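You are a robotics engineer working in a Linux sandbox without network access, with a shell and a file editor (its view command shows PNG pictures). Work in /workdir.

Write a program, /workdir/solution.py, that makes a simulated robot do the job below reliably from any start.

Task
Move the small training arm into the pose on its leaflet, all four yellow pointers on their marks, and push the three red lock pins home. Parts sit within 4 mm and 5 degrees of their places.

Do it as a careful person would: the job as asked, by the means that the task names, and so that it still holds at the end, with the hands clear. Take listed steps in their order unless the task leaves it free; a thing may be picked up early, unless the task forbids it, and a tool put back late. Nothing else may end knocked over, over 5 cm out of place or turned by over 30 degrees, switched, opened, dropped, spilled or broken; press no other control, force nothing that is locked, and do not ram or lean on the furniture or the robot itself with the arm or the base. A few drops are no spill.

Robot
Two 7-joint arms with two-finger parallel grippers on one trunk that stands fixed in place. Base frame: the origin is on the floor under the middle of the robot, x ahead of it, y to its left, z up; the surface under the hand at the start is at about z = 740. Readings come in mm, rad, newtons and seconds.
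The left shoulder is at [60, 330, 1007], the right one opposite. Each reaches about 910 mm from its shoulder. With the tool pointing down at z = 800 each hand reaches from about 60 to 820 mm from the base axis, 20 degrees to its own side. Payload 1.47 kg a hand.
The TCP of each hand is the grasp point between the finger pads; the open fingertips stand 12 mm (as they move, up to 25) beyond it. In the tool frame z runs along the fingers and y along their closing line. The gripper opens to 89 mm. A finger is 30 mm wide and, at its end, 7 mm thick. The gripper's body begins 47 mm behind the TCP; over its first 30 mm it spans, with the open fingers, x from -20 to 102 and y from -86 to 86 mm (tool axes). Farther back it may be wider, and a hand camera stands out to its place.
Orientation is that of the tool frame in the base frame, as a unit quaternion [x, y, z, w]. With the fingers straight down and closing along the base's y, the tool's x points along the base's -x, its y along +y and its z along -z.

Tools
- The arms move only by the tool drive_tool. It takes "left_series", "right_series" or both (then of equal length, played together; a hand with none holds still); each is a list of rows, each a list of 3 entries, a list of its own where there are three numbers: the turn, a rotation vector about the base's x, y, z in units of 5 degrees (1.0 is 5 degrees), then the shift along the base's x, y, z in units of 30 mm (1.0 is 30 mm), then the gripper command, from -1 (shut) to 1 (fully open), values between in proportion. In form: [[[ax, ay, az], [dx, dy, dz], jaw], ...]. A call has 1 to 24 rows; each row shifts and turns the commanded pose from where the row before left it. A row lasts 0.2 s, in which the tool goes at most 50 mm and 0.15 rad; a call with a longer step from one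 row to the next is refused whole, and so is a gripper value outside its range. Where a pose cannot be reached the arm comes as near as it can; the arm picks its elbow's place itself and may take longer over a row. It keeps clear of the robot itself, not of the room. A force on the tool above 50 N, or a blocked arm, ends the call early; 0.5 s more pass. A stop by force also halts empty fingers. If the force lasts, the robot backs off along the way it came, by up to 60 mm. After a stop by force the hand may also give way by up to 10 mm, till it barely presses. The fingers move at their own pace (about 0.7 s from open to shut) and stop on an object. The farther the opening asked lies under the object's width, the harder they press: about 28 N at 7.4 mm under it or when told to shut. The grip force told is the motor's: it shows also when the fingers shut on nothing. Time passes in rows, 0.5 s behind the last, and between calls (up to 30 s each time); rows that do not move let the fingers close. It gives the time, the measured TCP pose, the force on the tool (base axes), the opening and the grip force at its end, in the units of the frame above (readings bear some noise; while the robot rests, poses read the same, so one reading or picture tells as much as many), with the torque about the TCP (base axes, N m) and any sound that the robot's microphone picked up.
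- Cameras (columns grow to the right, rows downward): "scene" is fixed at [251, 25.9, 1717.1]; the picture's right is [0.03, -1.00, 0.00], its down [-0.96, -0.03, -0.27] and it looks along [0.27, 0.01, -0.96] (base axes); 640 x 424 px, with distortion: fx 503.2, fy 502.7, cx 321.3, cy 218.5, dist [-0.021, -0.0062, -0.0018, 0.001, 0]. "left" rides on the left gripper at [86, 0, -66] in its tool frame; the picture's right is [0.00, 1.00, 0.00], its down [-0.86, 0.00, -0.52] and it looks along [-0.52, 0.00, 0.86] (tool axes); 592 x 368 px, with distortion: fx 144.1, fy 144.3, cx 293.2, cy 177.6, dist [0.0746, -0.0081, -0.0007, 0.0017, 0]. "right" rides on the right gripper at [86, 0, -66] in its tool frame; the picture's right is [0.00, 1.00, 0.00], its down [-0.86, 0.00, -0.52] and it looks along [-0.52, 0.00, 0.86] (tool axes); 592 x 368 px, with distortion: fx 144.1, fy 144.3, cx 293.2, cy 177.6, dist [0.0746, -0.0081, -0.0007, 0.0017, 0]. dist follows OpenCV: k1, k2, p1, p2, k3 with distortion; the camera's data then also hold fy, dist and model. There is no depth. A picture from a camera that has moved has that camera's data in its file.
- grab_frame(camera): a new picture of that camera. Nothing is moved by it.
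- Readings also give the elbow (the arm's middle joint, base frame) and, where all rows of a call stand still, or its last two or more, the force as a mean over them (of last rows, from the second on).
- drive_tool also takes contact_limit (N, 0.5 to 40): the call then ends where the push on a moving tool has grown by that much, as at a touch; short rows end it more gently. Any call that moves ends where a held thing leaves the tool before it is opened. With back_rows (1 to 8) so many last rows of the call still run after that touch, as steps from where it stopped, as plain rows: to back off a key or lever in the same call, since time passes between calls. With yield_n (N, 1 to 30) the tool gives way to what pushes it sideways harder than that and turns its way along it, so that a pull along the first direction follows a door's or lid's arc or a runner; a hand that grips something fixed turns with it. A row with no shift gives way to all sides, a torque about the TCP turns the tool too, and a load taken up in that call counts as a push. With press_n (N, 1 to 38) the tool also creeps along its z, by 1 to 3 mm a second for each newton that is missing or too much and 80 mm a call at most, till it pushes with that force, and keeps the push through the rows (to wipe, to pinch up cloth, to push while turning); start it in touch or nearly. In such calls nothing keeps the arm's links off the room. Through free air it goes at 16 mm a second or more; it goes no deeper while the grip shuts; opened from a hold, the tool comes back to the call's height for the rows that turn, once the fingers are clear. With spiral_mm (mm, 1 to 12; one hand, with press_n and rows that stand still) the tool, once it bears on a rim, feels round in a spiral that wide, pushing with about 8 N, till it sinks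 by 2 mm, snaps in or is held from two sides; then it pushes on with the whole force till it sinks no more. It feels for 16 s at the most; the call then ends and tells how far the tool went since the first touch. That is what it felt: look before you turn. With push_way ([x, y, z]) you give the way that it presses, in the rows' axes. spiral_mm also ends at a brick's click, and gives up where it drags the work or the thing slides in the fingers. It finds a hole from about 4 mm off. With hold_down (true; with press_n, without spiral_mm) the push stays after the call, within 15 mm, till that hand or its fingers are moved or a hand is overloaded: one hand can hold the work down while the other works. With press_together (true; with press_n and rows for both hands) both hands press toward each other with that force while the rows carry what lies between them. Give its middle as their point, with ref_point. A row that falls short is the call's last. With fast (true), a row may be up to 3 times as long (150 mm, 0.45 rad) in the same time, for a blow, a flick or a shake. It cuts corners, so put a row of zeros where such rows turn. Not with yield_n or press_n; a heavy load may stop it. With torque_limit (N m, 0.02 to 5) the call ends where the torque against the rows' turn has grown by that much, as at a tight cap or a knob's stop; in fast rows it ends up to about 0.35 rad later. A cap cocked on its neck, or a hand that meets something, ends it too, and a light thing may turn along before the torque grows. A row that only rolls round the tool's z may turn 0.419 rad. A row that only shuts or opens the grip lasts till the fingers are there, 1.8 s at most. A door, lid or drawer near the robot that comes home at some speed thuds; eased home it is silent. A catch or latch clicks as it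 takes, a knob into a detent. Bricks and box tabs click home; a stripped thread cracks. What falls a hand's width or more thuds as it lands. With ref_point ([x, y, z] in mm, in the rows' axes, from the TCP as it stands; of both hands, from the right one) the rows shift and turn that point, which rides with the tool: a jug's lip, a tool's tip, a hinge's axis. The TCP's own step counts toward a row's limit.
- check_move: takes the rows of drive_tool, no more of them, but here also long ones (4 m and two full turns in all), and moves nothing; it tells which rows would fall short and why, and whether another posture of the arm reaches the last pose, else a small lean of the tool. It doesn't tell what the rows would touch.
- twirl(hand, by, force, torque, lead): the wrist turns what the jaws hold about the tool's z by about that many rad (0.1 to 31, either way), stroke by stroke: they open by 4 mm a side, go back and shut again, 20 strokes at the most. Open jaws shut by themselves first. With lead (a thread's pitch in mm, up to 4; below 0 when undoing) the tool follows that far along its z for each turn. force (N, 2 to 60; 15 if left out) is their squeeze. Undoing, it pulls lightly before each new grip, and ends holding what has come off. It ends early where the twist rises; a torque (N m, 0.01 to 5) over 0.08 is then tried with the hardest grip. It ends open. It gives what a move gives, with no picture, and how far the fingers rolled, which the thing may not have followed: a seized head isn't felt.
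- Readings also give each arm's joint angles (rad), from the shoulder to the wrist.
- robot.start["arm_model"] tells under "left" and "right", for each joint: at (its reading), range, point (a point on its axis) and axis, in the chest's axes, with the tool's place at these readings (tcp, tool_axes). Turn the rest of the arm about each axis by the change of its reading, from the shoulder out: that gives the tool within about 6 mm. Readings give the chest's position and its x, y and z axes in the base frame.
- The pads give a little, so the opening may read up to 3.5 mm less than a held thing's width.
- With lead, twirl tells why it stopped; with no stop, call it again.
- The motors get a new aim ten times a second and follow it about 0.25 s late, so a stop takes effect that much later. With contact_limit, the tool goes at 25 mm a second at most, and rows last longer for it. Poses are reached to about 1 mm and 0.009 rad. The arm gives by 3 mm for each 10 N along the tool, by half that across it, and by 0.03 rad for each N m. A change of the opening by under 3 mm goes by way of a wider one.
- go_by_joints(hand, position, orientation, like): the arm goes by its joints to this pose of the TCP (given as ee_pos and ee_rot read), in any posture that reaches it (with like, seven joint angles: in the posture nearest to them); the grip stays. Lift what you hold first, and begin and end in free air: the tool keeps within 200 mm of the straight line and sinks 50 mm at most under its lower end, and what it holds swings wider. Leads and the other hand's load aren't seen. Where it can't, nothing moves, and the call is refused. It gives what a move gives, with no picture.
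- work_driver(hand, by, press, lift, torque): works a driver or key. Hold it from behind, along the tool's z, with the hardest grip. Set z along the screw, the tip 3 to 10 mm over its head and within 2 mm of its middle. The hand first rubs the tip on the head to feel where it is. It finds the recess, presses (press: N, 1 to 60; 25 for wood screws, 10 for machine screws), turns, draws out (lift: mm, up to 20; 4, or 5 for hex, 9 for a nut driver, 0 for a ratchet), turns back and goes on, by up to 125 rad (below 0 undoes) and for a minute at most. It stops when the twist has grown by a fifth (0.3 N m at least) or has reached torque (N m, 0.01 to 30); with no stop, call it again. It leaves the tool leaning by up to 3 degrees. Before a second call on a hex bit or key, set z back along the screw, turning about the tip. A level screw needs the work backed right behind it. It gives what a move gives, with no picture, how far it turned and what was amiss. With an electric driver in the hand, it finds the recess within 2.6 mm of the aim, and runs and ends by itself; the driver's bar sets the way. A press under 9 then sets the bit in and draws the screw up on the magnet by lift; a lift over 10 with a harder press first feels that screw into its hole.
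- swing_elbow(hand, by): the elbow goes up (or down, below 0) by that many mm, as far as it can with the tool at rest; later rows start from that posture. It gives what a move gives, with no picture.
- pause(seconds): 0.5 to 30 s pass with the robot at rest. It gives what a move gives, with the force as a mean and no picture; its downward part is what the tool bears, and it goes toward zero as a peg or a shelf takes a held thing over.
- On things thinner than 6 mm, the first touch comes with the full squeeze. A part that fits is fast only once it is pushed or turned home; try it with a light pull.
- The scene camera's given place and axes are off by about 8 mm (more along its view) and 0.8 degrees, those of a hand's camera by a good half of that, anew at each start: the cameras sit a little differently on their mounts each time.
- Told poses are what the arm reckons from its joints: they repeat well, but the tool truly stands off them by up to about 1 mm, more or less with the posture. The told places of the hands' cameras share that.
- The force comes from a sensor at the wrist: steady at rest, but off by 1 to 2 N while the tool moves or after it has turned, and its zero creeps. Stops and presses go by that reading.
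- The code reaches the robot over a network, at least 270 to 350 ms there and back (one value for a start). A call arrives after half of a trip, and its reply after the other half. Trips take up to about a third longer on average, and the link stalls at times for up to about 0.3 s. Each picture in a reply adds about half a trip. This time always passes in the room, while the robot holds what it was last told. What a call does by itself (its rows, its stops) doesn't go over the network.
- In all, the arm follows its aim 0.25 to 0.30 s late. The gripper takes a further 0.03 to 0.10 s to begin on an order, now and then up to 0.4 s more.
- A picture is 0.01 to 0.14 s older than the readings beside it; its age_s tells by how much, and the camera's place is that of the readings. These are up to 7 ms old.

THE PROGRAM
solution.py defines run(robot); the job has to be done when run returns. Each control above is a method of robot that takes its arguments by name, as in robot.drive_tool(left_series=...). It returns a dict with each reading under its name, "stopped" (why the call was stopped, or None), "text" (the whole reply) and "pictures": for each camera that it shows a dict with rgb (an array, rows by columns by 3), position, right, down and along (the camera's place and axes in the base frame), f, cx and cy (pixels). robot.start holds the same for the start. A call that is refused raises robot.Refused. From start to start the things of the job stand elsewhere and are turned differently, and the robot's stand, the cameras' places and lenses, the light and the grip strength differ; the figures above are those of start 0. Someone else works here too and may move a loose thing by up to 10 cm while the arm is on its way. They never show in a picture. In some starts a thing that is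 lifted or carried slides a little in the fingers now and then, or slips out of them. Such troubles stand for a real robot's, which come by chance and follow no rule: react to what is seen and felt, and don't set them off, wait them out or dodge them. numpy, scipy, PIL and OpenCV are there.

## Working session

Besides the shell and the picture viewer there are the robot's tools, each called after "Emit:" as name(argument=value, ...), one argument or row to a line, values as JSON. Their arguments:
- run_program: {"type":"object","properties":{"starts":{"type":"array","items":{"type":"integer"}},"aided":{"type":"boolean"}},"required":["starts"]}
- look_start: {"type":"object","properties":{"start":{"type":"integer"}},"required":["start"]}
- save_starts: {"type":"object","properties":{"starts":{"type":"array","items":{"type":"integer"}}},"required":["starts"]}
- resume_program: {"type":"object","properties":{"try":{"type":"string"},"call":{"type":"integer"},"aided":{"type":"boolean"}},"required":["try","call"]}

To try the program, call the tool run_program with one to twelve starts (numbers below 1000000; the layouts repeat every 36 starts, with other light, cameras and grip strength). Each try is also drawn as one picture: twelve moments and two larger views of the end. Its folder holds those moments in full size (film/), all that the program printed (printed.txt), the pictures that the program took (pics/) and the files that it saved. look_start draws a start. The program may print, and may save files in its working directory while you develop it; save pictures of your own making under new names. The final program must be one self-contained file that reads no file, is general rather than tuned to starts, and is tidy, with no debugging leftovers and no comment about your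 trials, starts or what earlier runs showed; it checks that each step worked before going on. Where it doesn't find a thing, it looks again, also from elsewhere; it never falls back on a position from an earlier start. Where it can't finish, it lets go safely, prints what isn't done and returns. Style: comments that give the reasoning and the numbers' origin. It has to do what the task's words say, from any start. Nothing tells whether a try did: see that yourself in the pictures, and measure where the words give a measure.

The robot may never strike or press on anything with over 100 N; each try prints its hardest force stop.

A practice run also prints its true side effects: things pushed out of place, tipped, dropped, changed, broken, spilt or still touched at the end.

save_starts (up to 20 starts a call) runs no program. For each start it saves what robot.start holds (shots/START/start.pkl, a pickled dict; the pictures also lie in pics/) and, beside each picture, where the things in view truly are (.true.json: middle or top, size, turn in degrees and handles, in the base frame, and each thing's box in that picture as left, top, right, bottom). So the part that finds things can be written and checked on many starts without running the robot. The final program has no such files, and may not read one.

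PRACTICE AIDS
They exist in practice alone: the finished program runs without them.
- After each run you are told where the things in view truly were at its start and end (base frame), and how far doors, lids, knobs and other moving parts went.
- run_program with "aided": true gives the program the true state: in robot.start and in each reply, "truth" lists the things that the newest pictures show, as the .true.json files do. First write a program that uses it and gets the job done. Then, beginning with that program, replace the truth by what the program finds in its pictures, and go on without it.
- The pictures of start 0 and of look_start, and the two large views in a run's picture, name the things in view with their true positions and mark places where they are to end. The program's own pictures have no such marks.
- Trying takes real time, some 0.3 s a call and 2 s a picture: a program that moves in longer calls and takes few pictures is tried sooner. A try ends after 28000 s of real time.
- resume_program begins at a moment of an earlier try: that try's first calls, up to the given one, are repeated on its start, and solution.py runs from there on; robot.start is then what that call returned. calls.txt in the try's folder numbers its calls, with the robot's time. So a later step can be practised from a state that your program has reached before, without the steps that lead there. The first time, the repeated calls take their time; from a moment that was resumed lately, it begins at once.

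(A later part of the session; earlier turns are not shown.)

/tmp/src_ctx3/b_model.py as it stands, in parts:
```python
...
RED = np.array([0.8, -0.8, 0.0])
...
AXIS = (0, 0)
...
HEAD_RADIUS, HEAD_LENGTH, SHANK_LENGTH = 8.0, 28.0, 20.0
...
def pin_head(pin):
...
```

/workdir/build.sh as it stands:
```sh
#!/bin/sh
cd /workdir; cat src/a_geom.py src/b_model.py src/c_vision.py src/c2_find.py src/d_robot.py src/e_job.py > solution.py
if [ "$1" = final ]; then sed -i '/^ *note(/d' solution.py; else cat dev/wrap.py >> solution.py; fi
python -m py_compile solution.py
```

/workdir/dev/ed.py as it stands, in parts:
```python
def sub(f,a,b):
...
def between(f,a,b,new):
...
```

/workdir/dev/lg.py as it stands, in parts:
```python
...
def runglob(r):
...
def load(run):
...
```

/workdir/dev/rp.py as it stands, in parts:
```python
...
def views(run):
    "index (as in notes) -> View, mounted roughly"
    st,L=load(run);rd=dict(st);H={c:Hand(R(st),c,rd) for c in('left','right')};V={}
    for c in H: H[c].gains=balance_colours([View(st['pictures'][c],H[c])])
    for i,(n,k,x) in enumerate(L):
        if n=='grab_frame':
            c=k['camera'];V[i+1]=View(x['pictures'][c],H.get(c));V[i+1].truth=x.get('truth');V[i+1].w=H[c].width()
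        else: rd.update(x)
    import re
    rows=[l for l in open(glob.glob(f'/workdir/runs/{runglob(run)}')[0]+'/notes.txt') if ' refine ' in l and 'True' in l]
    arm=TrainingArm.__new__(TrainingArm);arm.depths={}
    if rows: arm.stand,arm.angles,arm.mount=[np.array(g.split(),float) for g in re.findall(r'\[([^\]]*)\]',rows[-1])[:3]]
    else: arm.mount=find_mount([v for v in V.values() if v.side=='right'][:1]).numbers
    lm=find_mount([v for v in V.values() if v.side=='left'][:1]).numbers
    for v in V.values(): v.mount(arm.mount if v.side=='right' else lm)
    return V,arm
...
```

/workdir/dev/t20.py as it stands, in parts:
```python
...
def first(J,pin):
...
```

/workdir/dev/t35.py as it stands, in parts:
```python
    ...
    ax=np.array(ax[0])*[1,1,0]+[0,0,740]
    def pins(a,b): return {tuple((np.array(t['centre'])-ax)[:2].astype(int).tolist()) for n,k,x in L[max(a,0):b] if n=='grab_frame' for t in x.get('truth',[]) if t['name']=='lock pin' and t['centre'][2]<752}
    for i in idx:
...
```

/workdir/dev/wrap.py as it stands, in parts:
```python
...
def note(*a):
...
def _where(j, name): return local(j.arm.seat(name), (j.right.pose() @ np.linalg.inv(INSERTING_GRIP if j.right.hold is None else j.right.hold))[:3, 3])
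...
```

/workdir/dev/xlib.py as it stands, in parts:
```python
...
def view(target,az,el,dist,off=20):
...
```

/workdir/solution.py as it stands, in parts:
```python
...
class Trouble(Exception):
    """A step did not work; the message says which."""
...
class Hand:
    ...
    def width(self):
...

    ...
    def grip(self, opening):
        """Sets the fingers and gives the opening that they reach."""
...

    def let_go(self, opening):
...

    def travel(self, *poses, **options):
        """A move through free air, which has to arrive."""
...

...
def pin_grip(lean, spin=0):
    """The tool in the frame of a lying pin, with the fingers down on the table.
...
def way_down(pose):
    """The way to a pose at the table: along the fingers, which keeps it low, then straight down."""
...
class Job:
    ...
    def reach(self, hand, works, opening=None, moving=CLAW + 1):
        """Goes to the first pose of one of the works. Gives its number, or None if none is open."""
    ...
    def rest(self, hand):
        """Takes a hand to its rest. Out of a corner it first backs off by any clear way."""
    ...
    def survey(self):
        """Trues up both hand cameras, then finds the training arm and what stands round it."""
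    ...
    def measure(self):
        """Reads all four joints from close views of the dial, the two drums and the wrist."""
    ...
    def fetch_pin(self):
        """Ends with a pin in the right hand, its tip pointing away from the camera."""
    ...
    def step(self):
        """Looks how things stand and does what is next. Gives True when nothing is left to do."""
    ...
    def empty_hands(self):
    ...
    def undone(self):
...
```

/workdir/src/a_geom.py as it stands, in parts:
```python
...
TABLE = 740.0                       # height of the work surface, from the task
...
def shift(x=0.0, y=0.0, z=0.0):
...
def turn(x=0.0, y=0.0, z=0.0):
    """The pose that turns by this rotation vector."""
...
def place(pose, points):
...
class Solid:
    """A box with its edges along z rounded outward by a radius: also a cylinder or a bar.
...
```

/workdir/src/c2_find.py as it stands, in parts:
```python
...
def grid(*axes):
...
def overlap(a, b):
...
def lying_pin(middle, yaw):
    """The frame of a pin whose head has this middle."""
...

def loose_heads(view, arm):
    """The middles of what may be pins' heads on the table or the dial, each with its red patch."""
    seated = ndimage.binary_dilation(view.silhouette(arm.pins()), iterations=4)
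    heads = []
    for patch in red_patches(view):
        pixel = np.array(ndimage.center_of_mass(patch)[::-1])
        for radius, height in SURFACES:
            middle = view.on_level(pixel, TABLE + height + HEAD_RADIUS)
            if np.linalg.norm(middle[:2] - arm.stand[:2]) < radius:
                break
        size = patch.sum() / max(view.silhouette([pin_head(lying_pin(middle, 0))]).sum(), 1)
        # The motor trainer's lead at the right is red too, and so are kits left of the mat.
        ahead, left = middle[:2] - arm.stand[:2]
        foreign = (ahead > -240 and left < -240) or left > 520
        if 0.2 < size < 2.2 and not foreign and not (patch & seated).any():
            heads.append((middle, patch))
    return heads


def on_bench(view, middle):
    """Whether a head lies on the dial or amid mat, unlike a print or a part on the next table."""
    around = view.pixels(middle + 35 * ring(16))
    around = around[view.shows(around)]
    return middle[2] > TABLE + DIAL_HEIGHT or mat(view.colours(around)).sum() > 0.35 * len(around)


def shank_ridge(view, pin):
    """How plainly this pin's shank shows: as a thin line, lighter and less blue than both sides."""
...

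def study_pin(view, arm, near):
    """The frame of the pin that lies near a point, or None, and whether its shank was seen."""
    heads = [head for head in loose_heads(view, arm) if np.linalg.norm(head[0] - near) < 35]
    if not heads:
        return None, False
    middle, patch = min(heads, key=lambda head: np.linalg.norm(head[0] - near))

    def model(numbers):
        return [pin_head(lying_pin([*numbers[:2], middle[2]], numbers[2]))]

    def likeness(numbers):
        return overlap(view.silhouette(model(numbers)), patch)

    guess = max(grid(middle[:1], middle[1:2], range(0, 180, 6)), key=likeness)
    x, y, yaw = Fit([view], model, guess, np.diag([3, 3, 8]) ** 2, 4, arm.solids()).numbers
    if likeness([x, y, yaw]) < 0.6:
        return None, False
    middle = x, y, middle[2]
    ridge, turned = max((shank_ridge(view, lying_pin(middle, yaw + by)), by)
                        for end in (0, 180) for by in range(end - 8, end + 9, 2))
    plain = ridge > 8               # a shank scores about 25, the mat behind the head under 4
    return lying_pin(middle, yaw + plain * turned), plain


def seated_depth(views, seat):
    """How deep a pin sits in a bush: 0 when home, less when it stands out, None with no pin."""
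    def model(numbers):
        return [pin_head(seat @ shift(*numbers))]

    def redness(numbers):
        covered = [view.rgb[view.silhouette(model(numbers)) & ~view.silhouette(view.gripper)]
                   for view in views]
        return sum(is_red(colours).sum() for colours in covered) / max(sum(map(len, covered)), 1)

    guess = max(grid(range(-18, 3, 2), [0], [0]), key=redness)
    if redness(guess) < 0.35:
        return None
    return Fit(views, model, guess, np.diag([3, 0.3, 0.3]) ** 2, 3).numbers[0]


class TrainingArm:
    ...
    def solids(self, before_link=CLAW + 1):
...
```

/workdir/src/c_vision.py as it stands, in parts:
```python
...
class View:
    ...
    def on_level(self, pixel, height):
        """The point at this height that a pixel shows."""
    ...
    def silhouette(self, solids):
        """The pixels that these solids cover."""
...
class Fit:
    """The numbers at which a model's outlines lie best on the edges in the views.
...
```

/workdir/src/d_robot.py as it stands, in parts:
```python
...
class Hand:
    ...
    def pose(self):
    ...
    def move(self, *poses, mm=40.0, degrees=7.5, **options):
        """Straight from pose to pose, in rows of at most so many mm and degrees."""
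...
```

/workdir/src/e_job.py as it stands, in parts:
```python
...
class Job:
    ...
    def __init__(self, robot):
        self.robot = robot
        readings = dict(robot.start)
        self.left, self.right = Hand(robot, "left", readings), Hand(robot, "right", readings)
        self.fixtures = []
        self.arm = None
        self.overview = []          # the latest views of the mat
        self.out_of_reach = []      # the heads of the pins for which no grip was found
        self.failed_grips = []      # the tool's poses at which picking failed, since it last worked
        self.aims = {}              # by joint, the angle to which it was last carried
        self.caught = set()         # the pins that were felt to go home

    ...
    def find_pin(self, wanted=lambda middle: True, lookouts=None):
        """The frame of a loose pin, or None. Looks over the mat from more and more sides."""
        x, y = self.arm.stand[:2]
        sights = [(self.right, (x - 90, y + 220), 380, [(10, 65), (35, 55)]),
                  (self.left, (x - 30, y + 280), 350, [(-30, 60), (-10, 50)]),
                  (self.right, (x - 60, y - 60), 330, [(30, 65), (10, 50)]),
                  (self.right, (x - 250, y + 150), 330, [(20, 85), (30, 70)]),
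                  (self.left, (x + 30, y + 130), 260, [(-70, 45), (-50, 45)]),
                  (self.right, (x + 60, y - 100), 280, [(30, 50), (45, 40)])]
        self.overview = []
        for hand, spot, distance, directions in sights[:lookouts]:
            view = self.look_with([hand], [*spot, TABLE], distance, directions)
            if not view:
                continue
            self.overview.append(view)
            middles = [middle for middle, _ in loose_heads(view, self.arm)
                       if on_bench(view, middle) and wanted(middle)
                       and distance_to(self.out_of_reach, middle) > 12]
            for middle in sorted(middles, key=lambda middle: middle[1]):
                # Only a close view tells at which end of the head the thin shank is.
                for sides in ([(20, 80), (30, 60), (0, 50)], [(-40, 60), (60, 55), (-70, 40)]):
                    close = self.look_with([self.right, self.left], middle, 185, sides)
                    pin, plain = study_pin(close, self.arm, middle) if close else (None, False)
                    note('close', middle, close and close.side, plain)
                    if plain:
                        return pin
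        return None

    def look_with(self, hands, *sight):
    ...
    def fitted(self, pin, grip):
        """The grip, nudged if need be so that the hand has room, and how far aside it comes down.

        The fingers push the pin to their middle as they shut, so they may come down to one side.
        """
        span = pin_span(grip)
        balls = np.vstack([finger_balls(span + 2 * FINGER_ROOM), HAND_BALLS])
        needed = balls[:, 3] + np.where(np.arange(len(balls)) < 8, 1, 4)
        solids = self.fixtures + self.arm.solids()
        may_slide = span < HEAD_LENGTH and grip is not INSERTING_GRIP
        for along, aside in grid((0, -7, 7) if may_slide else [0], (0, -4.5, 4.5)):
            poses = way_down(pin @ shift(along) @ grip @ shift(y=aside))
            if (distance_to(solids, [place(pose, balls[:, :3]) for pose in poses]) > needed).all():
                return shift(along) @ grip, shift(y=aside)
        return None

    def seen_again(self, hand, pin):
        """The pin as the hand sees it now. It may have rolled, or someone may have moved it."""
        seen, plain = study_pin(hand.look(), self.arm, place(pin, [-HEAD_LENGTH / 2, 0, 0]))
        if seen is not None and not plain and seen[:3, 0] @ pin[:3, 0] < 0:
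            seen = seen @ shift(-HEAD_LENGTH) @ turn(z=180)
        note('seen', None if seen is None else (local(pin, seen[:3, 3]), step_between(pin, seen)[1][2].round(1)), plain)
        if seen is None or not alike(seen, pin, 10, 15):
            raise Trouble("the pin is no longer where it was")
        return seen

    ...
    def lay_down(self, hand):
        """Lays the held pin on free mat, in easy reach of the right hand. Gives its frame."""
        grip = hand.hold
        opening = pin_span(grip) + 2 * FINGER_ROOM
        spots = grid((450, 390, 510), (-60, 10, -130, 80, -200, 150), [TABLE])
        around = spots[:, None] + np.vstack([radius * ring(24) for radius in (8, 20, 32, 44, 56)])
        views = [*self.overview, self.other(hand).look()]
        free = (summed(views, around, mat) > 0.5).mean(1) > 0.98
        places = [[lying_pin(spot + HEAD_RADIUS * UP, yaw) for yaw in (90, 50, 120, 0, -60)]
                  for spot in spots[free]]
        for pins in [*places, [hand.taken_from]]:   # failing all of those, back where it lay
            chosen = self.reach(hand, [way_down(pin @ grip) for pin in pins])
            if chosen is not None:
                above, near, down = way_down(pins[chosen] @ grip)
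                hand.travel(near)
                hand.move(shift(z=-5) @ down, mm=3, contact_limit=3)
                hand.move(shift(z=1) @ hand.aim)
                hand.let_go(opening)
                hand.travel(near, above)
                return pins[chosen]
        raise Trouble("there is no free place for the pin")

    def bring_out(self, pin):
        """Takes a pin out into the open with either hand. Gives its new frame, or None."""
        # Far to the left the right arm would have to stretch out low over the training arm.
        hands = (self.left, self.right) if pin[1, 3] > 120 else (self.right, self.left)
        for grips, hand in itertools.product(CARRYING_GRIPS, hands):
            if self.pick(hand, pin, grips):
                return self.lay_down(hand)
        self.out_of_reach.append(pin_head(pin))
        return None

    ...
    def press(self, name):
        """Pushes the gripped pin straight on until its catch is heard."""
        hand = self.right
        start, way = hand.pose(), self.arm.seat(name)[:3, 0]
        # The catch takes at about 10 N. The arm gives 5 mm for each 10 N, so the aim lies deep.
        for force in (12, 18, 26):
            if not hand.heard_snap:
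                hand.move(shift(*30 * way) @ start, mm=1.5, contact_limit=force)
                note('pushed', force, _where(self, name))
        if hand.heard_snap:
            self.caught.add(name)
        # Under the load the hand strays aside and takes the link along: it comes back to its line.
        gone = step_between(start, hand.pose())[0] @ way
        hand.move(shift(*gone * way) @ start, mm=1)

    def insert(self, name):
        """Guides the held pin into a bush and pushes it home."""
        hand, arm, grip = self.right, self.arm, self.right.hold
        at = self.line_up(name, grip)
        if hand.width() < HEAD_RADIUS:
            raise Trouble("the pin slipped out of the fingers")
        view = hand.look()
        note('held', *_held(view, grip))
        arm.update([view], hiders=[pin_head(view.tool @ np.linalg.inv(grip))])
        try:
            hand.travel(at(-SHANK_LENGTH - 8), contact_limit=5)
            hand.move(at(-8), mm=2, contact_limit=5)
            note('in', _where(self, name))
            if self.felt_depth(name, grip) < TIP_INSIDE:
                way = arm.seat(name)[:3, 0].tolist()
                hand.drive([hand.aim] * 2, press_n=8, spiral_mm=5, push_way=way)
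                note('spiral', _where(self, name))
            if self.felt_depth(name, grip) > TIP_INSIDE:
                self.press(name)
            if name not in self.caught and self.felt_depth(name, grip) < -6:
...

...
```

```bash
cd /workdir && cat src/a_geom.py src/b_model.py
```

```text
"""Poses the small training arm on its four yellow marks and locks it with its three red pins.

The hand cameras do all the seeing: from close by they tell far more than the scene camera. A model
of the training arm is fitted to the edges in their pictures, which gives its place and its joints'
angles. The right hand grips each link and carries it along its arc. Then each pin is picked up,
guided into its bush and pushed until its catch snaps. Every step begins with a fresh look, so that
whatever was missed, moved or lost is noticed and done again.
"""

import copy
import itertools

import cv2
import numpy as np
from scipy import ndimage
from scipy.linalg import block_diag
from scipy.spatial.transform import Rotation

TABLE = 740.0                       # height of the work surface, from the task
UP = np.array([0.0, 0.0, 1.0])


class Trouble(Exception):
    """A step did not work; the message says which."""


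# ---------------------------------------------------------------- poses
# A pose is a 4 x 4 matrix in mm. Angles are in degrees unless said otherwise.

def unit(v):
    v = np.asarray(v, float)
    return v / np.maximum(np.linalg.norm(v, axis=-1, keepdims=True), 1e-12)


def shift(x=0.0, y=0.0, z=0.0):
    pose = np.eye(4)
    pose[:3, 3] = x, y, z
    return pose


def turn(x=0.0, y=0.0, z=0.0):
    """The pose that turns by this rotation vector."""
    pose = np.eye(4)
    pose[:3, :3] = cv2.Rodrigues(np.radians([x, y, z]))[0]
    return pose


def pose_from(origin, z, x):
    """The pose with this z axis whose x axis is nearest to the given one."""
    z = unit(z)
    x = unit(x - z * np.dot(z, x))
    pose = shift(*origin)
    pose[:3, :3] = np.column_stack([x, np.cross(z, x), z])
    return pose


def heading(azimuth, dip=0.0):
    """The unit vector at this angle from the base's x, dipping below the level."""
    azimuth, dip = np.radians([azimuth, dip])
    return np.array([np.cos(azimuth) * np.cos(dip), np.sin(azimuth) * np.cos(dip), -np.sin(dip)])


def place(pose, points):
    return np.asarray(points, float) @ pose[:3, :3].T + pose[:3, 3]


def local(pose, points):
    return (np.asarray(points, float) - pose[:3, 3]) @ pose[:3, :3]


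def step_between(a, b):
    """The shift and the rotation vector, in base axes, that take pose a to pose b."""
    spin = Rotation.from_matrix(b[:3, :3] @ a[:3, :3].T).as_rotvec(degrees=True)
    return b[:3, 3] - a[:3, 3], spin


def blend(a, b, parts):
    """The poses at these parts of the straight way from a to b."""
    way, spin = step_between(a, b)
    parts = np.reshape(parts, (-1, 1))
    poses = np.tile(a, (len(parts), 1, 1))
    poses[:, :3, :3] = Rotation.from_rotvec(parts * spin, degrees=True).as_matrix() @ a[:3, :3]
    poses[:, :3, 3] += parts * way
    return list(poses)


def evenly(count):
    """The middles of so many equal parts of the span from -1 to 1."""
    count = int(count)
    return [(2 * i + 1) / count - 1 for i in range(count)]


class Solid:
    """A box with its edges along z rounded outward by a radius: also a cylinder or a bar.

    Its look, if it has one, is the mix of red, green and blue that is higher on it than beside it.
    """

    def __init__(self, pose, x, y, z, radius=0.0, look=None):
        spans = np.array([x, y, z], float)
        self.pose = pose @ shift(*spans.mean(1))
        self.half = np.abs(spans[:, 1] - spans[:, 0]) / 2
        self.radius, self.look = radius, look

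    def distance(self, points):
        x, y, z = np.moveaxis(np.abs(local(self.pose, points)) - self.half, -1, 0)
        flat = np.hypot(np.maximum(x, 0), np.maximum(y, 0)) + np.minimum(np.maximum(x, y), 0)
        flat = flat - self.radius
        return np.hypot(np.maximum(flat, 0), np.maximum(z, 0)) + np.minimum(np.maximum(flat, z), 0)

    def outline(self, eye):
        """Points of the outline that this eye sees, in the solid's own axes.

        Each is a spot of the box (-1 to 1 on each axis), the wall's normal and the line's course.
        """
        eye = local(self.pose, eye)
        count = int(7 * np.sqrt(self.radius))       # small rounds are sampled more densely
        normals = [heading(360 * (i + 0.5) / count) for i in range(count)]
        spots = [np.sign(normal) for normal in normals]
        for axis, side in itertools.product((0, 1), (-1, 1)):
            for part in evenly(self.half[1 - axis] / 2):
                normals.append(side * np.eye(3)[axis])
                spots.append(normals[-1] + part * np.eye(3)[1 - axis])
        spots, normals = np.array(spots), np.array(normals)
        # Where the wall faces the eye, the outline runs along the far face's rim.
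        facing = np.sum((eye - spots * self.half) * normals, 1) - self.radius
        spots[:, 2] = -np.sign(facing) * np.sign(eye[2])
        points = list(zip(spots, normals, np.cross(UP, normals)))
        # It passes from one rim to the other where the sight grazes a corner of the wall.
        for *signs, side in itertools.product((-1, 1), repeat=3):
            x, y = eye[:2] - signs * self.half[:2]
            spread = np.arccos(min(1, self.radius / np.hypot(x, y)))
            normal = heading(np.degrees(np.arctan2(y, x) + side * spread))
            if (normal[:2] * signs > 0).all():
                points += [([*signs, part], normal, UP) for part in evenly(self.half[2] / 2)]
        return points

    def hull(self):
        """Points that span the solid."""
        normals = np.array([heading(azimuth) for azimuth in range(15, 360, 30)])
        rim = np.sign(normals) * self.half + self.radius * normals
        return place(self.pose, np.vstack([rim - UP * self.half, rim + UP * self.half]))


def distance_to(solids, points):
    nearest = np.full(np.shape(points)[:-1], np.inf)
    for solid in solids:
        nearest = np.minimum(nearest, solid.distance(points))
    return nearest


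# ---------------------------------------------------------------- the things of the job
# Their sizes were measured by fitting these shapes to close pictures from many sides.

DARK = -np.ones(3) / 3
LIGHT = -DARK
WARM = np.array([0.7, 0.0, -0.7])   # yellow, brass and orange against grey or blue
GREY = np.array([0.7, 0.0, -1.0])   # the dial against the blue mat or white paper
RED = np.array([0.8, -0.8, 0.0])
MAT_COLOUR = np.array([110.0, 132.0, 145.0])    # the bench's blue mat, as seen with no colour cast

JOINT_NAMES = ("turntable", "shoulder", "elbow", "wrist")   # in the leaflet's order
ON_MARKS = np.array([0.0, 75.0, -50.0, -60.0])  # where each scale carries its yellow mark
JOINT_RANGES = [(-60, 60), (30, 120), (-105, 20), (-80, 80)]

# The frames of the base and the turntable stand on the table, with x toward the yellow mark and
# the yellow pointer. A link's frame has x along the link and z along its joint's axis, pointing
# into the face that carries the scales and the bushes.
BASE, TURNTABLE, HOUSING, UPPER_ARM, FOREARM, CLAW = range(6)
AXIS = (0, 0)
DIAL_HEIGHT = 50.0
ARM_PARTS = {                       # link, spans along x, y and z, radius, look
    "foot": (BASE, AXIS, AXIS, (0, 38), 75),
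    "dial": (BASE, AXIS, AXIS, (38, 50), 100, GREY),
    "dial hole": (BASE, (80.3, 80.3), AXIS, (50, 50), 3.3, DARK),
    "dial mark": (BASE, (95.6, 95.6), AXIS, (50, 50), 3, WARM),
    "disc": (TURNTABLE, AXIS, AXIS, (55.5, 55.5), 62.5, LIGHT),
    "pointer": (TURNTABLE, (55, 84), (-12, 12), (55, 57), 0, WARM),
    "pointer's nose": (TURNTABLE, (83, 87), (-12, 12), (52, 58), 0),
    "pointer's bush": (TURNTABLE, (80.3, 80.3), AXIS, (57, 61), 7),
    "pointer's hole": (TURNTABLE, (80.3, 80.3), AXIS, (61, 61), 3.2, DARK),
    "shoulder drum": (HOUSING, AXIS, AXIS, (-18, 18), 36),
    "shoulder block": (HOUSING, (-36, 36), (-37, 0), (-18, 18), 0),
    "shoulder plate": (UPPER_ARM, (0, 30), AXIS, (-22.3, -20.3), 11.8, LIGHT),
    "shoulder hub": (UPPER_ARM, AXIS, AXIS, (-23.6, -22.3), 9.5, DARK),
    "shoulder bush": (UPPER_ARM, (28, 28), AXIS, (-27, -22.3), 7, WARM),
    "upper arm": (UPPER_ARM, (30, 85), (-12.5, 12.5), (-23, 23), 0),
    "elbow plate": (UPPER_ARM, (85, 115), AXIS, (-22.3, -20.3), 11.8, LIGHT),
    "elbow hub": (UPPER_ARM, (115, 115), AXIS, (-23.6, -22.3), 9.5, DARK),
    "elbow bush": (UPPER_ARM, (87, 87), AXIS, (-27, -22.3), 7, WARM),
    "elbow drum": (FOREARM, AXIS, AXIS, (-18, 18), 36, DARK),
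    "elbow mark": (FOREARM, (25.5, 25.5), (-21.4, -21.4), (-18, -18), 2.3, WARM),
    "forearm": (FOREARM, (20, 80), (-12, 12), (-16.5, 16.5), 0),
    "wrist plate": (FOREARM, (80, 100), AXIS, (-15.8, -13.8), 11.2, LIGHT),
    "wrist hub": (FOREARM, (100, 100), AXIS, (-17.9, -15.8), 9.2, DARK),
    "wrist drum": (CLAW, AXIS, AXIS, (-12, 12), 24.8, DARK),
    "wrist mark": (CLAW, (-19.2, -19.2), (11.1, 11.1), (-12, -12), 2.3, WARM),
    "claw": (CLAW, (20, 45), (-10.2, 10.2), (-11.4, 11.4), 0, WARM),
    "prongs": (CLAW, (40, 72), (-7, 7), (-11.4, 11.4), 0, WARM),
}

# What a pin can lie on, by its distance from the training arm's axis: disc, dial and table.
SURFACES = [(62.5, 55.5), (97, DIAL_HEIGHT), (np.inf, 0)]
LEAFLET_WIDTH, LEAFLET_HEIGHT, LEAFLET_LEAN = 440.0, 340.0, 36.0
RACK_HEIGHT = 26.0

# A pin's frame lies where its head meets its shank, with x toward the tip.
HEAD_RADIUS, HEAD_LENGTH, SHANK_LENGTH = 8.0, 28.0, 20.0
# The frames of pins that are home. The turntable is locked first, as the push on the other two
# pins would turn it; the lower of those comes next, while there is room above it for the fingers.
SEATS = {
    "turntable": (TURNTABLE, pose_from([80.3, 0, 62], [1, 0, 0], -UP)),
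    "shoulder": (UPPER_ARM, pose_from([28, 0, -27], [1, 0, 0], UP)),
    "elbow": (UPPER_ARM, pose_from([87, 0, -27], [1, 0, 0], UP)),
}


def link_frames(stand, angles):
    """The frames of the training arm. Its stand is x, y, the rise over the table and the yaw.

    At a yaw of 0 the posed arm points along y, and the dial's mark lies 134 degrees right of x.
    """
    upright = shift(stand[0], stand[1], TABLE + stand[2]) @ turn(z=stand[3])
    base = upright @ turn(z=-134.2)
    spin = turn(z=angles[0])
    housing = upright @ spin @ pose_from([0, 0, 92], [1, 0, 0], [0, 1, 0])
    upper_arm = housing @ turn(z=angles[1])
    forearm = upper_arm @ shift(115) @ turn(z=angles[2])
    claw = forearm @ shift(100) @ turn(z=angles[3])
    return np.array([base, base @ spin, housing, upper_arm, forearm, claw])


def arm_solids(stand, angles):
    frames = link_frames(stand, angles)
    return [Solid(frames[link], *shape) for link, *shape in ARM_PARTS.values()]


def pin_head(pin):
    return Solid(pin @ turn(y=90), AXIS, AXIS, (-HEAD_LENGTH, 0), HEAD_RADIUS, RED)
```

```bash
cd /workdir/dev && export OMP_NUM_THREADS=1 && cat ed.py hack.py; python - <<'E'
from ed import *
sub('e_job.py','''            if not hand.heard_snap:
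                hand.move(shift(*30 * way) @ start, mm=1.5, contact_limit=force)
                note('pushed', force, _where(self, name))
        if hand.heard_snap:
            self.caught.add(name)
''','''            hand.move(shift(*30 * way) @ start, mm=1.5, contact_limit=force)
            note('pushed', force, _where(self, name))
            if hand.heard_snap:
                self.caught.add(name)
                break
''')
sub('e_job.py','spiral_mm=5','spiral_mm=6')
sub('e_job.py','''        spots = grid((450, 390, 510), (-60, 10, -130, 80, -200, 150), [TABLE])
''','''        # The first spots lie far apart, so that a pin that rolls does not end against another.
        spots = grid((450, 390, 510), (-60, 70, -190, 5, -125, 150), [TABLE])
''')
sub('e_job.py','''        self.out_of_reach = []      # the heads''','''        self.neighbours = []        # the pins that lie near the one that was last found
        self.out_of_reach = []      # the heads''')
sub('e_job.py','''                    if plain:
                        return pin
''','''                    if plain:
                        self.neighbours = pins_near(close, self.arm, pin)
                        return pin
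''')
sub('e_job.py','''        solids = self.fixtures + self.arm.solids()
''','''        solids = self.fixtures + self.arm.solids() + self.neighbours
''')
sub('e_job.py','''        self.out_of_reach.append(pin_head(pin))
''','''        if self.neighbours:         # failing all else, the fingers may push those aside
            self.neighbours = []
            return self.bring_out(pin)
        self.out_of_reach.append(pin_head(pin))
''')
sub('b_model.py','''HEAD_RADIUS, HEAD_LENGTH, SHANK_LENGTH = 8.0, 28.0, 20.0
''','''HEAD_RADIUS, HEAD_LENGTH, SHANK_RADIUS, SHANK_LENGTH = 8.0, 28.0, 3.0, 20.0
''')
sub('b_model.py','''(-HEAD_LENGTH, 0), HEAD_RADIUS, RED)
''','''(-HEAD_LENGTH, 0), HEAD_RADIUS, RED)


def pin_shank(pin):
    return Solid(pin @ turn(y=90), AXIS, AXIS, (0, SHANK_LENGTH), SHANK_RADIUS)
''')
between('c2_find.py','def study_pin(','def seated_depth(','''def halves(patch):
    """A patch cut in two across its length, as two heads that touch would have to be."""
    middle = np.array(ndimage.center_of_mass(patch))
    length = np.linalg.svd(np.argwhere(patch) - middle, full_matrices=False)[2][0]
    beyond = (np.moveaxis(np.indices(patch.shape), 0, -1) - middle) @ length > 0
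    return patch & beyond, patch & ~beyond


def fit_pin(view, arm, patch, level):
    """The frame of the pin whose head makes this patch, or None, and whether its shank was seen."""
    middle = view.on_level(np.array(ndimage.center_of_mass(patch)[::-1]), level)

    def model(numbers):
        return [pin_head(lying_pin([*numbers[:2], level], numbers[2]))]

    def likeness(numbers):
        return overlap(view.silhouette(model(numbers)), patch)

    guess = max(grid(middle[:1], middle[1:2], range(0, 180, 6)), key=likeness)
    x, y, yaw = Fit([view], model, guess, np.diag([3, 3, 8]) ** 2, 4, arm.solids()).numbers
    if likeness([x, y, yaw]) < 0.6:
        return None, False
    ridge, turned = max((shank_ridge(view, lying_pin([x, y, level], yaw + by)), by)
                        for end in (0, 180) for by in range(end - 8, end + 9, 2))
    plain = ridge > 8               # a shank scores about 25, the mat behind the head under 4
    return lying_pin([x, y, level], yaw + plain * turned), plain


def study_pin(view, arm, near):
    """The same for the pin that lies nearest to a point."""
    def away(fit):
        return np.linalg.norm(pin_head(fit[0]).pose[:3, 3] - near)

    return min((fit for fit in pins_around(view, arm, near, 35)), key=away, default=(None, False))


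def pins_around(view, arm, near, radius):
    fits = []
    for middle, patch in loose_heads(view, arm):
        if np.linalg.norm(middle - near) < radius:
            whole = fit_pin(view, arm, patch, middle[2])
            fits += [whole] if whole[0] is not None else [
                fit_pin(view, arm, half, middle[2]) for half in halves(patch)]
    return [fit for fit in fits if fit[0] is not None]


''')
E
grep -n "def seated_depth" -B6 -A3 ../src/c2_find.py
```

```text
def sub(f,a,b):
    f='/workdir/'+f;s=open(f).read(); assert s.count(a)==1,(f,a,s.count(a)); open(f,'w').write(s.replace(a,b))
def between(f,a,b,new):
    "replace from the start of a up to (not including) b"
    f='/workdir/'+f;s=open(f).read(); assert s.count(a)==1,(f,a,s.count(a)); i=s.index(a); j=s.index(b,i+1) if b else len(s); open(f,'w').write(s[:i]+new+s[j:])

def _run(robot):
    j = Job(robot); j.survey(); r, l = j.right, j.left
    j.reach(l, [[shift(480, 330, 1080) @ tool_turn(-100, 10, roll)] for roll in (180, 90, -90, 0)])
    for pose in (shift(520, -120, 950) @ tool_turn(20, 30, 90), shift(600, -50, 1100) @ tool_turn(20, 10, 130), shift(450, -50, 850) @ tool_turn(20, 90, 130), shift(600, -150, 1080) @ tool_turn(-30, 30, 130)):
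        if j.reach(r, [[pose @ turn(z=a)] for a in (0, 90, -90)]) is not None:
            l.look(); robot.grab_frame(camera='scene')
236-    ridge, turned = max((shank_ridge(view, lying_pin(middle, yaw + by)), by)
237-                        for end in (0, 180) for by in range(end - 8, end + 9, 2))
238-    plain = ridge > 8               # a shank scores about 25, the mat behind the head under 4
239-    return lying_pin(middle, yaw + plain * turned), plain
240-
241-
242:def seated_depth(views, seat):
243-    """How deep a pin sits in a bush: 0 when home, less when it stands out, None with no pin."""
244-    def model(numbers):
245-        return [pin_head(seat @ shift(*numbers))]Traceback (most recent call last):
  File "<stdin>", line 2, in <module>
  File "/workdir/dev/ed.py", line 2, in sub
    f='/workdir/'+f;s=open(f).read(); assert s.count(a)==1,(f,a,s.count(a)); open(f,'w').write(s.replace(a,b))
                      ~~~~^^^
FileNotFoundError: [Errno 2] No such file or directory: '/workdir/e_job.py'
```

```bash
cd /workdir/dev && export OMP_NUM_THREADS=1 && cp -r ../src /tmp/src_bak25 && python - <<'E'
from ed import *
E_='src/e_job.py'
sub(E_,'''            if not hand.heard_snap:
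                hand.move(shift(*30 * way) @ start, mm=1.5, contact_limit=force)
                note('pushed', force, _where(self, name))
        if hand.heard_snap:
            self.caught.add(name)
''','''            hand.move(shift(*30 * way) @ start, mm=1.5, contact_limit=force)
            note('pushed', force, _where(self, name))
            if hand.heard_snap:
                self.caught.add(name)
                break
''')
sub(E_,'spiral_mm=5','spiral_mm=6')
sub(E_,'''        spots = grid((450, 390, 510), (-60, 10, -130, 80, -200, 150), [TABLE])
''','''        # The first spots lie far apart, so that a pin that rolls does not end against another.
        spots = grid((450, 390, 510), (-60, 70, -190, 5, -125, 150), [TABLE])
''')
sub(E_,'''        self.out_of_reach = []      # the heads''','''        self.neighbours = []        # the parts of the pins near the one that was last found
        self.out_of_reach = []      # the heads''')
sub(E_,'''                    if plain:
                        return pin
''','''                    if plain:
                        self.neighbours = neighbours_of(close, self.arm, pin)
                        return pin
''')
sub(E_,'''        solids = self.fixtures + self.arm.solids()
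''','''        solids = self.fixtures + self.arm.solids() + self.neighbours
''')
sub(E_,'''        self.out_of_reach.append(pin_head(pin))
''','''        if self.neighbours:         # failing all else, the fingers may push those aside
            self.neighbours = []
            return self.bring_out(pin)
        self.out_of_reach.append(pin_head(pin))
''')
sub('src/b_model.py','''HEAD_RADIUS, HEAD_LENGTH, SHANK_LENGTH = 8.0, 28.0, 20.0
''','''HEAD_RADIUS, HEAD_LENGTH, SHANK_RADIUS, SHANK_LENGTH = 8.0, 28.0, 3.0, 20.0
''')
sub('src/b_model.py','''(-HEAD_LENGTH, 0), HEAD_RADIUS, RED)
''','''(-HEAD_LENGTH, 0), HEAD_RADIUS, RED)


def pin_shank(pin):
    return Solid(pin @ turn(y=90), AXIS, AXIS, (0, SHANK_LENGTH), SHANK_RADIUS)


def head_middle(pin):
    return place(pin, [-HEAD_LENGTH / 2, 0, 0])
''')
sub(E_,'place(pin, [-HEAD_LENGTH / 2, 0, 0]))','head_middle(pin))')
between('src/c2_find.py','def study_pin(','def seated_depth(','''def halves(patch):
    """A patch cut in two across its length."""
    middle = np.array(ndimage.center_of_mass(patch))
    length = np.linalg.svd(np.argwhere(patch) - middle, full_matrices=False)[2][0]
    beyond = (np.moveaxis(np.indices(patch.shape), 0, -1) - middle) @ length > 0
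    return patch & beyond, patch & ~beyond


def fit_pin(view, arm, patch, level):
    """The frame of the pin whose head makes this patch and whether its shank was seen, or None."""
    middle = view.on_level(np.array(ndimage.center_of_mass(patch)[::-1]), level)

    def model(numbers):
        return [pin_head(lying_pin([*numbers[:2], level], numbers[2]))]

    def likeness(numbers):
        return overlap(view.silhouette(model(numbers)), patch)

    guess = max(grid(middle[:1], middle[1:2], range(0, 180, 6)), key=likeness)
    x, y, yaw = Fit([view], model, guess, np.diag([3, 3, 8]) ** 2, 4, arm.solids()).numbers
    if likeness([x, y, yaw]) < 0.6:
        return None
    ridge, turned = max((shank_ridge(view, lying_pin([x, y, level], yaw + by)), by)
                        for end in (0, 180) for by in range(end - 8, end + 9, 2))
    plain = ridge > 8               # a shank scores about 25, the mat behind the head under 4
    return lying_pin([x, y, level], yaw + plain * turned), plain


def pins_around(view, arm, near, radius):
    """The same for each pin within a radius of a point, the nearest first."""
    fits = []
    for middle, patch in loose_heads(view, arm):
        if np.linalg.norm(middle - near) < radius:
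            fits.append(fit_pin(view, arm, patch, middle[2]))
            if not fits[-1]:        # it may be two heads that touch
                fits += [fit_pin(view, arm, half, middle[2]) for half in halves(patch)]
    return sorted(filter(None, fits), key=lambda fit: np.linalg.norm(head_middle(fit[0]) - near))


def study_pin(view, arm, near):
    """The frame of the pin that lies near a point, or None, and whether its shank was seen."""
    return (pins_around(view, arm, near, 35) or [(None, False)])[0]


def neighbours_of(view, arm, pin):
    """The heads and shanks of the other pins that lie near enough to be in the fingers' way."""
    others = pins_around(view, arm, head_middle(pin), 90)[1:]
    return [part(other) for other, _ in others for part in (pin_head, pin_shank)]


''')
E
cat > t36.py <<'E'
from rp import *
import re
src=open('/workdir/src/c2_find.py').read()
f=src[src.index('def loose_heads'):src.index('def on_bench')].replace('0.2 < size < 2.2','0.2 < size < 3.2').replace('heads.append((middle, patch))','heads.append((middle, size))').replace('loose_heads','lh')
exec(f)
S=[];F=[]
for run in sys.argv[1:]:
    V,arm=views(run)
    notes=open(glob.glob(f'/workdir/runs/{runglob(run)}')[0]+'/notes.txt').read().split('\n')
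    ids=[int(l.split()[1]) for l in notes if ' close ' in l or ' seen ' in l]
    K=sorted(V)
    ids+=[K[K.index(i)-1] for i in ids if i in K]
    for i in set(ids):
        if i not in V: continue
        v=V[i];P=np.array([t['centre'] for t in v.truth if t['name']=='lock pin'])
        for m,s in lh(v,arm):
            if not on_bench(v,m): continue
            d=np.linalg.norm(P-m,axis=1).min()
            (S if d<25 else F).append((s,run,i,m))
s=np.array([x[0] for x in S]);print(len(s),np.percentile(s,[0,1,5,50,95,99,100]))
print(len(F),[x for x in F if x[0]>2.2])
E
python t36.py 25.405 25.368 25.442 25.479 25.553 25.590 24.36 24.73
```

```text
421 [0.21 0.29 0.46 0.72 0.83 0.88 0.99]
23 []
```

```bash
cd /workdir && cat > dev/hack2.py <<'E'

_run0 = _run
def _run(robot):
    j = Job(robot); j.survey(); j.measure(); h = j.right
    kind = int(abs(robot.start['right_ee_pos'][0]) * 10) % 3
    A = lying_pin([440, -90, 748], 80)
    B = [A @ shift(y=-32), A @ shift(-14, -26) @ turn(z=-90) @ shift(14), A @ shift(-22, -34) @ turn(z=-20) @ shift(14)][kind]
    print('kind', kind)
    for n, P in enumerate((A, B)):
        for _ in range(4):
            try:
                j.empty_hands(); j.out_of_reach = [pin_head(A)] if n else []
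                j.fetch_pin(); above, near, down = way_down(P @ h.hold); j.reach(h, [[above, near, down]])
                h.travel(near); h.move(shift(z=-5) @ down, mm=3, contact_limit=3)
                if h.width() < 8: raise Trouble('lost')
                h.move(shift(z=1) @ h.aim); h.let_go(22); h.travel(near, above); break
            except Trouble as e: print('hack', e)
    if kind != 1:
        h.grip(80); above, near, down = way_down(A @ shift(y=-16) @ pin_grip(0))
        h.travel(above, near); h.move(shift(z=2) @ down, mm=3, contact_limit=3)
        for o in (60, 48, 40, 34): h.grip(o)
        h.grip(60); h.travel(near, above)
    j.rest(h); note('HACK DONE'); print('hack done')
    for _ in range(24):
        try:
            if j.step(): break
        except Trouble as t: print('Setback', t)
    j.rest(j.left); j.rest(h); print(j.undone())
E
./build.sh && cat dev/hack2.py >> solution.py && python - <<'E'
import pickle,glob
for f in sorted(glob.glob('/workdir/shots/*/start.pkl'),key=lambda f:int(f.split('/')[3])):
    s=pickle.load(open(f,'rb'));print(f.split('/')[3],int(abs(s['right_ee_pos'][0])*10)%3,end='; ')
E
```

```text
0 0; 1 1; 2 2; 3 1; 4 1; 5 0; 6 0; 7 2; 8 2; 9 1; 10 0; 11 1; 12 2; 13 0; 14 2; 15 0; 16 1; 17 1; 18 0; 19 1; 20 2; 21 1; 22 1; 23 1; 
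```

Emit:
run_program(
  starts=[0,1,2],
  aided=true,
)

```text
start 0: the program crashed; ended at 224 s after 130 calls; force stops 1, the hardest at 56 N; side effects: pose wrist is still touched; picture: runs/026_start0/film.png
truly, at the start (base frame, mm): lock pin middle [672.0, 47.0, 748.0], turned 81.0 degrees; lock pin middle [492.0, 135.0, 748.0], turned -33.0 degrees; lock pin middle [667.0, -32.0, 748.0], turned 7.0 degrees; green forearm middle [567.0, -96.0, 903.0], turned to -96.0 degrees (shut -105.0, open 20.0); blue upper arm middle [598.0, -132.0, 871.0], turned to 43.0 degrees (shut 30.0, open 120.0); orange claw middle [526.0, -47.0, 829.0], turned to 45.0 degrees (shut -80.0, open 80.0); training arm turntable middle [625.0, -166.0, 819.0], turned to 40.0 degrees (shut -60.0, open 60.0); brass thumb nut middle [455.0, 385.0, 748.0], turned 90.0 degrees; black lead middle [525.0, -380.0, 743.0]; blue gear motor middle [555.0, 385.0, 751.0], turned -90.0 degrees; brass thumb nut middle [449.0, 445.0, 748.0], turned 90.0 degrees; black plug middle [622.0, -353.0, 746.0], turned -90.0 degrees; rover wheel middle [556.0, 465.0, 771.0], turned -180.0 degrees; radio module middle [665.0, 360.0, 760.0], turned -88.0 degrees; brass thumb nut middle [455.0, 505.0, 748.0], turned 90.0 degrees; black plug middle [622.0, -407.0, 746.0], turned -90.0 degrees
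truly, at the end (base frame, mm): lock pin middle [444.0, 12.0, 748.0], turned 30.0 degrees; lock pin middle [492.0, 135.0, 748.0], turned -33.0 degrees; lock pin middle [442.0, -82.0, 748.0], turned -10.0 degrees; orange claw middle [518.0, -82.0, 792.0], turned to 72.5 degrees (shut -80.0, open 80.0); green forearm middle [544.0, -102.0, 880.0], turned to -105.0 degrees (shut -105.0, open 20.0); blue upper arm middle [585.0, -134.0, 861.0], turned to 30.0 degrees (shut 30.0, open 120.0); training arm turntable middle [625.0, -166.0, 819.0], turned to 52.2 degrees (shut -60.0, open 60.0); brass thumb nut middle [449.0, 445.0, 748.0], turned 90.0 degrees; brass thumb nut middle [455.0, 505.0, 748.0], turned 90.0 degrees; spacer sleeve middle [460.0, 580.0, 754.0], turned 90.0 degrees; brass thumb nut middle [455.0, 385.0, 748.0], turned 90.0 degrees; rover wheel middle [556.0, 465.0, 771.0], turned -180.0 degrees; black lead middle [525.0, -380.0, 743.0]; black plug middle [622.0, -353.0, 746.0], turned -90.0 degrees; blue gear motor middle [555.0, 385.0, 751.0], turned -90.0 degrees; leaflet middle [840.0, 64.0, 873.0], turned -95.0 degrees
truly, parts that move: green forearm turns from -105 (shut) to 20 (open) degrees: -96 at the start, -105 to -96 on the way, -105 at the end; blue upper arm turns from 30 (shut) to 120 (open) degrees: 43 at the start, 30 to 46.1 on the way, 30 at the end; orange claw turns from -80 (shut) to 80 (open) degrees: 45 at the start, 45 to 72.6 on the way, 72.5 at the end; training arm turntable turns from -60 (shut) to 60 (open) degrees: 40 at the start, 38.8 to 52.2 on the way, 52.2 at the end
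kind 0
hack a pin lies out of reach
hack a pin lies out of reach
hack a pin lies out of reach
hack a pin lies out of reach
Traceback (most recent call last):
  File "solution.py", line 1731, in run
    try: _run(_Spy(robot))
         ~~~~^^^^^^^^^^^^^
  File "solution.py", line 1753, in _run
    h.travel(above, near); h.move(shift(z=2) @ down, mm=3, contact_limit=3)
    ~~~~~~~~^^^^^^^^^^^^^
  File "solution.py", line 1006, in travel
    raise Trouble(f"the {self.side} hand did not arrive: {stopped or 'it fell short'}")
<run_path>.Trouble: the right hand did not arrive: stopped in row 7 (right hand): the force on the tool passed its limit at 56 N (the readings are from after the stop)

start 1: the program ran to its end; ended at 636 s after 286 calls; force stops 0; side effects: none; picture: runs/026_start1/film.png
truly, at the start (base frame, mm): lock pin middle [691.0, 281.0, 748.0], turned -35.0 degrees; lock pin middle [480.0, 268.0, 748.0], turned 146.0 degrees; lock pin middle [600.0, 295.0, 748.0], turned 168.0 degrees; brass thumb nut middle [505.0, 435.0, 748.0], turned 90.0 degrees; green forearm middle [617.0, -46.0, 903.0], turned to -96.0 degrees (shut -105.0, open 20.0); brass thumb nut middle [499.0, 495.0, 748.0], turned 90.0 degrees; rover wheel middle [606.0, 515.0, 771.0], turned -180.0 degrees; blue gear motor middle [605.0, 435.0, 751.0], turned -90.0 degrees; brass thumb nut middle [505.0, 555.0, 748.0], turned 90.0 degrees; orange claw middle [576.0, 3.0, 829.0], turned to 45.0 degrees (shut -80.0, open 80.0); blue upper arm middle [648.0, -83.0, 871.0], turned to 43.0 degrees (shut 30.0, open 120.0); radio module middle [715.0, 410.0, 760.0], turned -88.0 degrees; spacer sleeve middle [510.0, 630.0, 754.0], turned 90.0 degrees; driver module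 middle [725.0, 530.0, 750.0], turned -84.0 degrees; range sensor middle [774.0, 470.0, 754.0], turned -92.0 degrees; training arm turntable middle [675.0, -116.0, 819.0], turned to 40.0 degrees (shut -60.0, open 60.0)
truly, at the end (base frame, mm): lock pin middle [644.0, -107.0, 859.0], turned -90.0 degrees; lock pin middle [619.0, -173.0, 805.0], turned 176.0 degrees; lock pin middle [644.0, -91.0, 916.0], turned 84.0 degrees; brass thumb nut middle [499.0, 495.0, 748.0], turned 90.0 degrees; brass thumb nut middle [505.0, 435.0, 748.0], turned 90.0 degrees; brass thumb nut middle [505.0, 555.0, 748.0], turned 90.0 degrees; spacer sleeve middle [510.0, 630.0, 754.0], turned 90.0 degrees; black lead middle [575.0, -330.0, 743.0]; red lead middle [575.0, -440.0, 743.0]; rover wheel middle [606.0, 515.0, 771.0], turned -180.0 degrees; blue gear motor middle [605.0, 435.0, 751.0], turned -90.0 degrees; black plug middle [672.0, -357.0, 746.0], turned -90.0 degrees; red plug middle [672.0, -413.0, 746.0], turned -90.0 degrees; black plug middle [672.0, -303.0, 746.0], turned -90.0 degrees; red plug middle [672.0, -467.0, 746.0], turned -90.0 degrees; green forearm middle [675.0, -75.0, 947.0], turned to -49.8 degrees (shut -105.0, open 20.0)
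truly, parts that move: green forearm turns from -105 (shut) to 20 (open) degrees: -96 at the start, -96.2 to -49.2 on the way, -49.8 at the end; orange claw turns from -80 (shut) to 80 (open) degrees: 45 at the start, -60.5 to 45 on the way, -60.5 at the end; blue upper arm turns from 30 (shut) to 120 (open) degrees: 43 at the start, 42.8 to 75.1 on the way, 74.2 at the end; training arm turntable turns from -60 (shut) to 60 (open) degrees: 40 at the start, -0.5 to 40.8 on the way, -0.4 at the end
kind 1
hack done
[]

start 2: the program ran to its end; ended at 617 s after 297 calls; force stops 0; side effects: none; picture: runs/026_start2/film.png
truly, at the start (base frame, mm): lock pin middle [473.0, 286.0, 748.0], turned 178.0 degrees; lock pin middle [569.0, 111.0, 748.0], turned -155.0 degrees; lock pin middle [668.0, 292.0, 748.0], turned -38.0 degrees; green forearm middle [567.0, 4.0, 903.0], turned to -96.0 degrees (shut -105.0, open 20.0); blue upper arm middle [598.0, -32.0, 871.0], turned to 43.0 degrees (shut 30.0, open 120.0); orange claw middle [526.0, 53.0, 829.0], turned to 45.0 degrees (shut -80.0, open 80.0); training arm turntable middle [625.0, -66.0, 819.0], turned to 40.0 degrees (shut -60.0, open 60.0); brass thumb nut middle [455.0, 485.0, 748.0], turned 90.0 degrees; blue gear motor middle [555.0, 485.0, 751.0], turned -90.0 degrees; rover wheel middle [555.0, 565.0, 771.0], turned -180.0 degrees; brass thumb nut middle [449.0, 545.0, 748.0], turned 90.0 degrees; radio module middle [665.0, 460.0, 760.0], turned -88.0 degrees; brass thumb nut middle [455.0, 605.0, 748.0], turned 90.0 degrees; black lead middle [525.0, -280.0, 743.0]; black plug middle [622.0, -253.0, 746.0], turned -90.0 degrees; driver module middle [675.0, 580.0,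 750.0], turned -84.0 degrees
truly, at the end (base frame, mm): lock pin middle [594.0, -41.0, 916.0], turned -90.0 degrees; lock pin middle [569.0, -122.0, 805.0], turned 112.0 degrees; lock pin middle [594.0, -57.0, 859.0], turned -90.0 degrees; brass thumb nut middle [455.0, 485.0, 748.0], turned 90.0 degrees; brass thumb nut middle [449.0, 545.0, 748.0], turned 90.0 degrees; red lead middle [525.0, -390.0, 743.0]; brass thumb nut middle [455.0, 605.0, 748.0], turned 90.0 degrees; rover wheel middle [555.0, 565.0, 771.0], turned -180.0 degrees; black lead middle [525.0, -280.0, 743.0]; blue gear motor middle [555.0, 485.0, 751.0], turned -90.0 degrees; spacer sleeve middle [460.0, 680.0, 754.0], turned 90.0 degrees; red plug middle [622.0, -363.0, 746.0], turned -90.0 degrees; red plug middle [622.0, -417.0, 746.0], turned -90.0 degrees; black plug middle [622.0, -307.0, 746.0], turned -90.0 degrees; black plug middle [622.0, -253.0, 746.0], turned -90.0 degrees; radio module middle [665.0, 460.0, 760.0], turned -88.0 degrees
truly, parts that move: green forearm turns from -105 (shut) to 20 (open) degrees: -96 at the start, -96.2 to -48.9 on the way, -49.5 at the end; blue upper arm turns from 30 (shut) to 120 (open) degrees: 43 at the start, 42.8 to 74.9 on the way, 74.4 at the end; orange claw turns from -80 (shut) to 80 (open) degrees: 45 at the start, -60.6 to 45 on the way, -60.6 at the end; training arm turntable turns from -60 (shut) to 60 (open) degrees: 40 at the start, -0.5 to 40 on the way, -0.5 at the end
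kind 2
hack done
Setback the right hand did not arrive: stopped in row 5 (right hand): the held thing left the tool
[]
```

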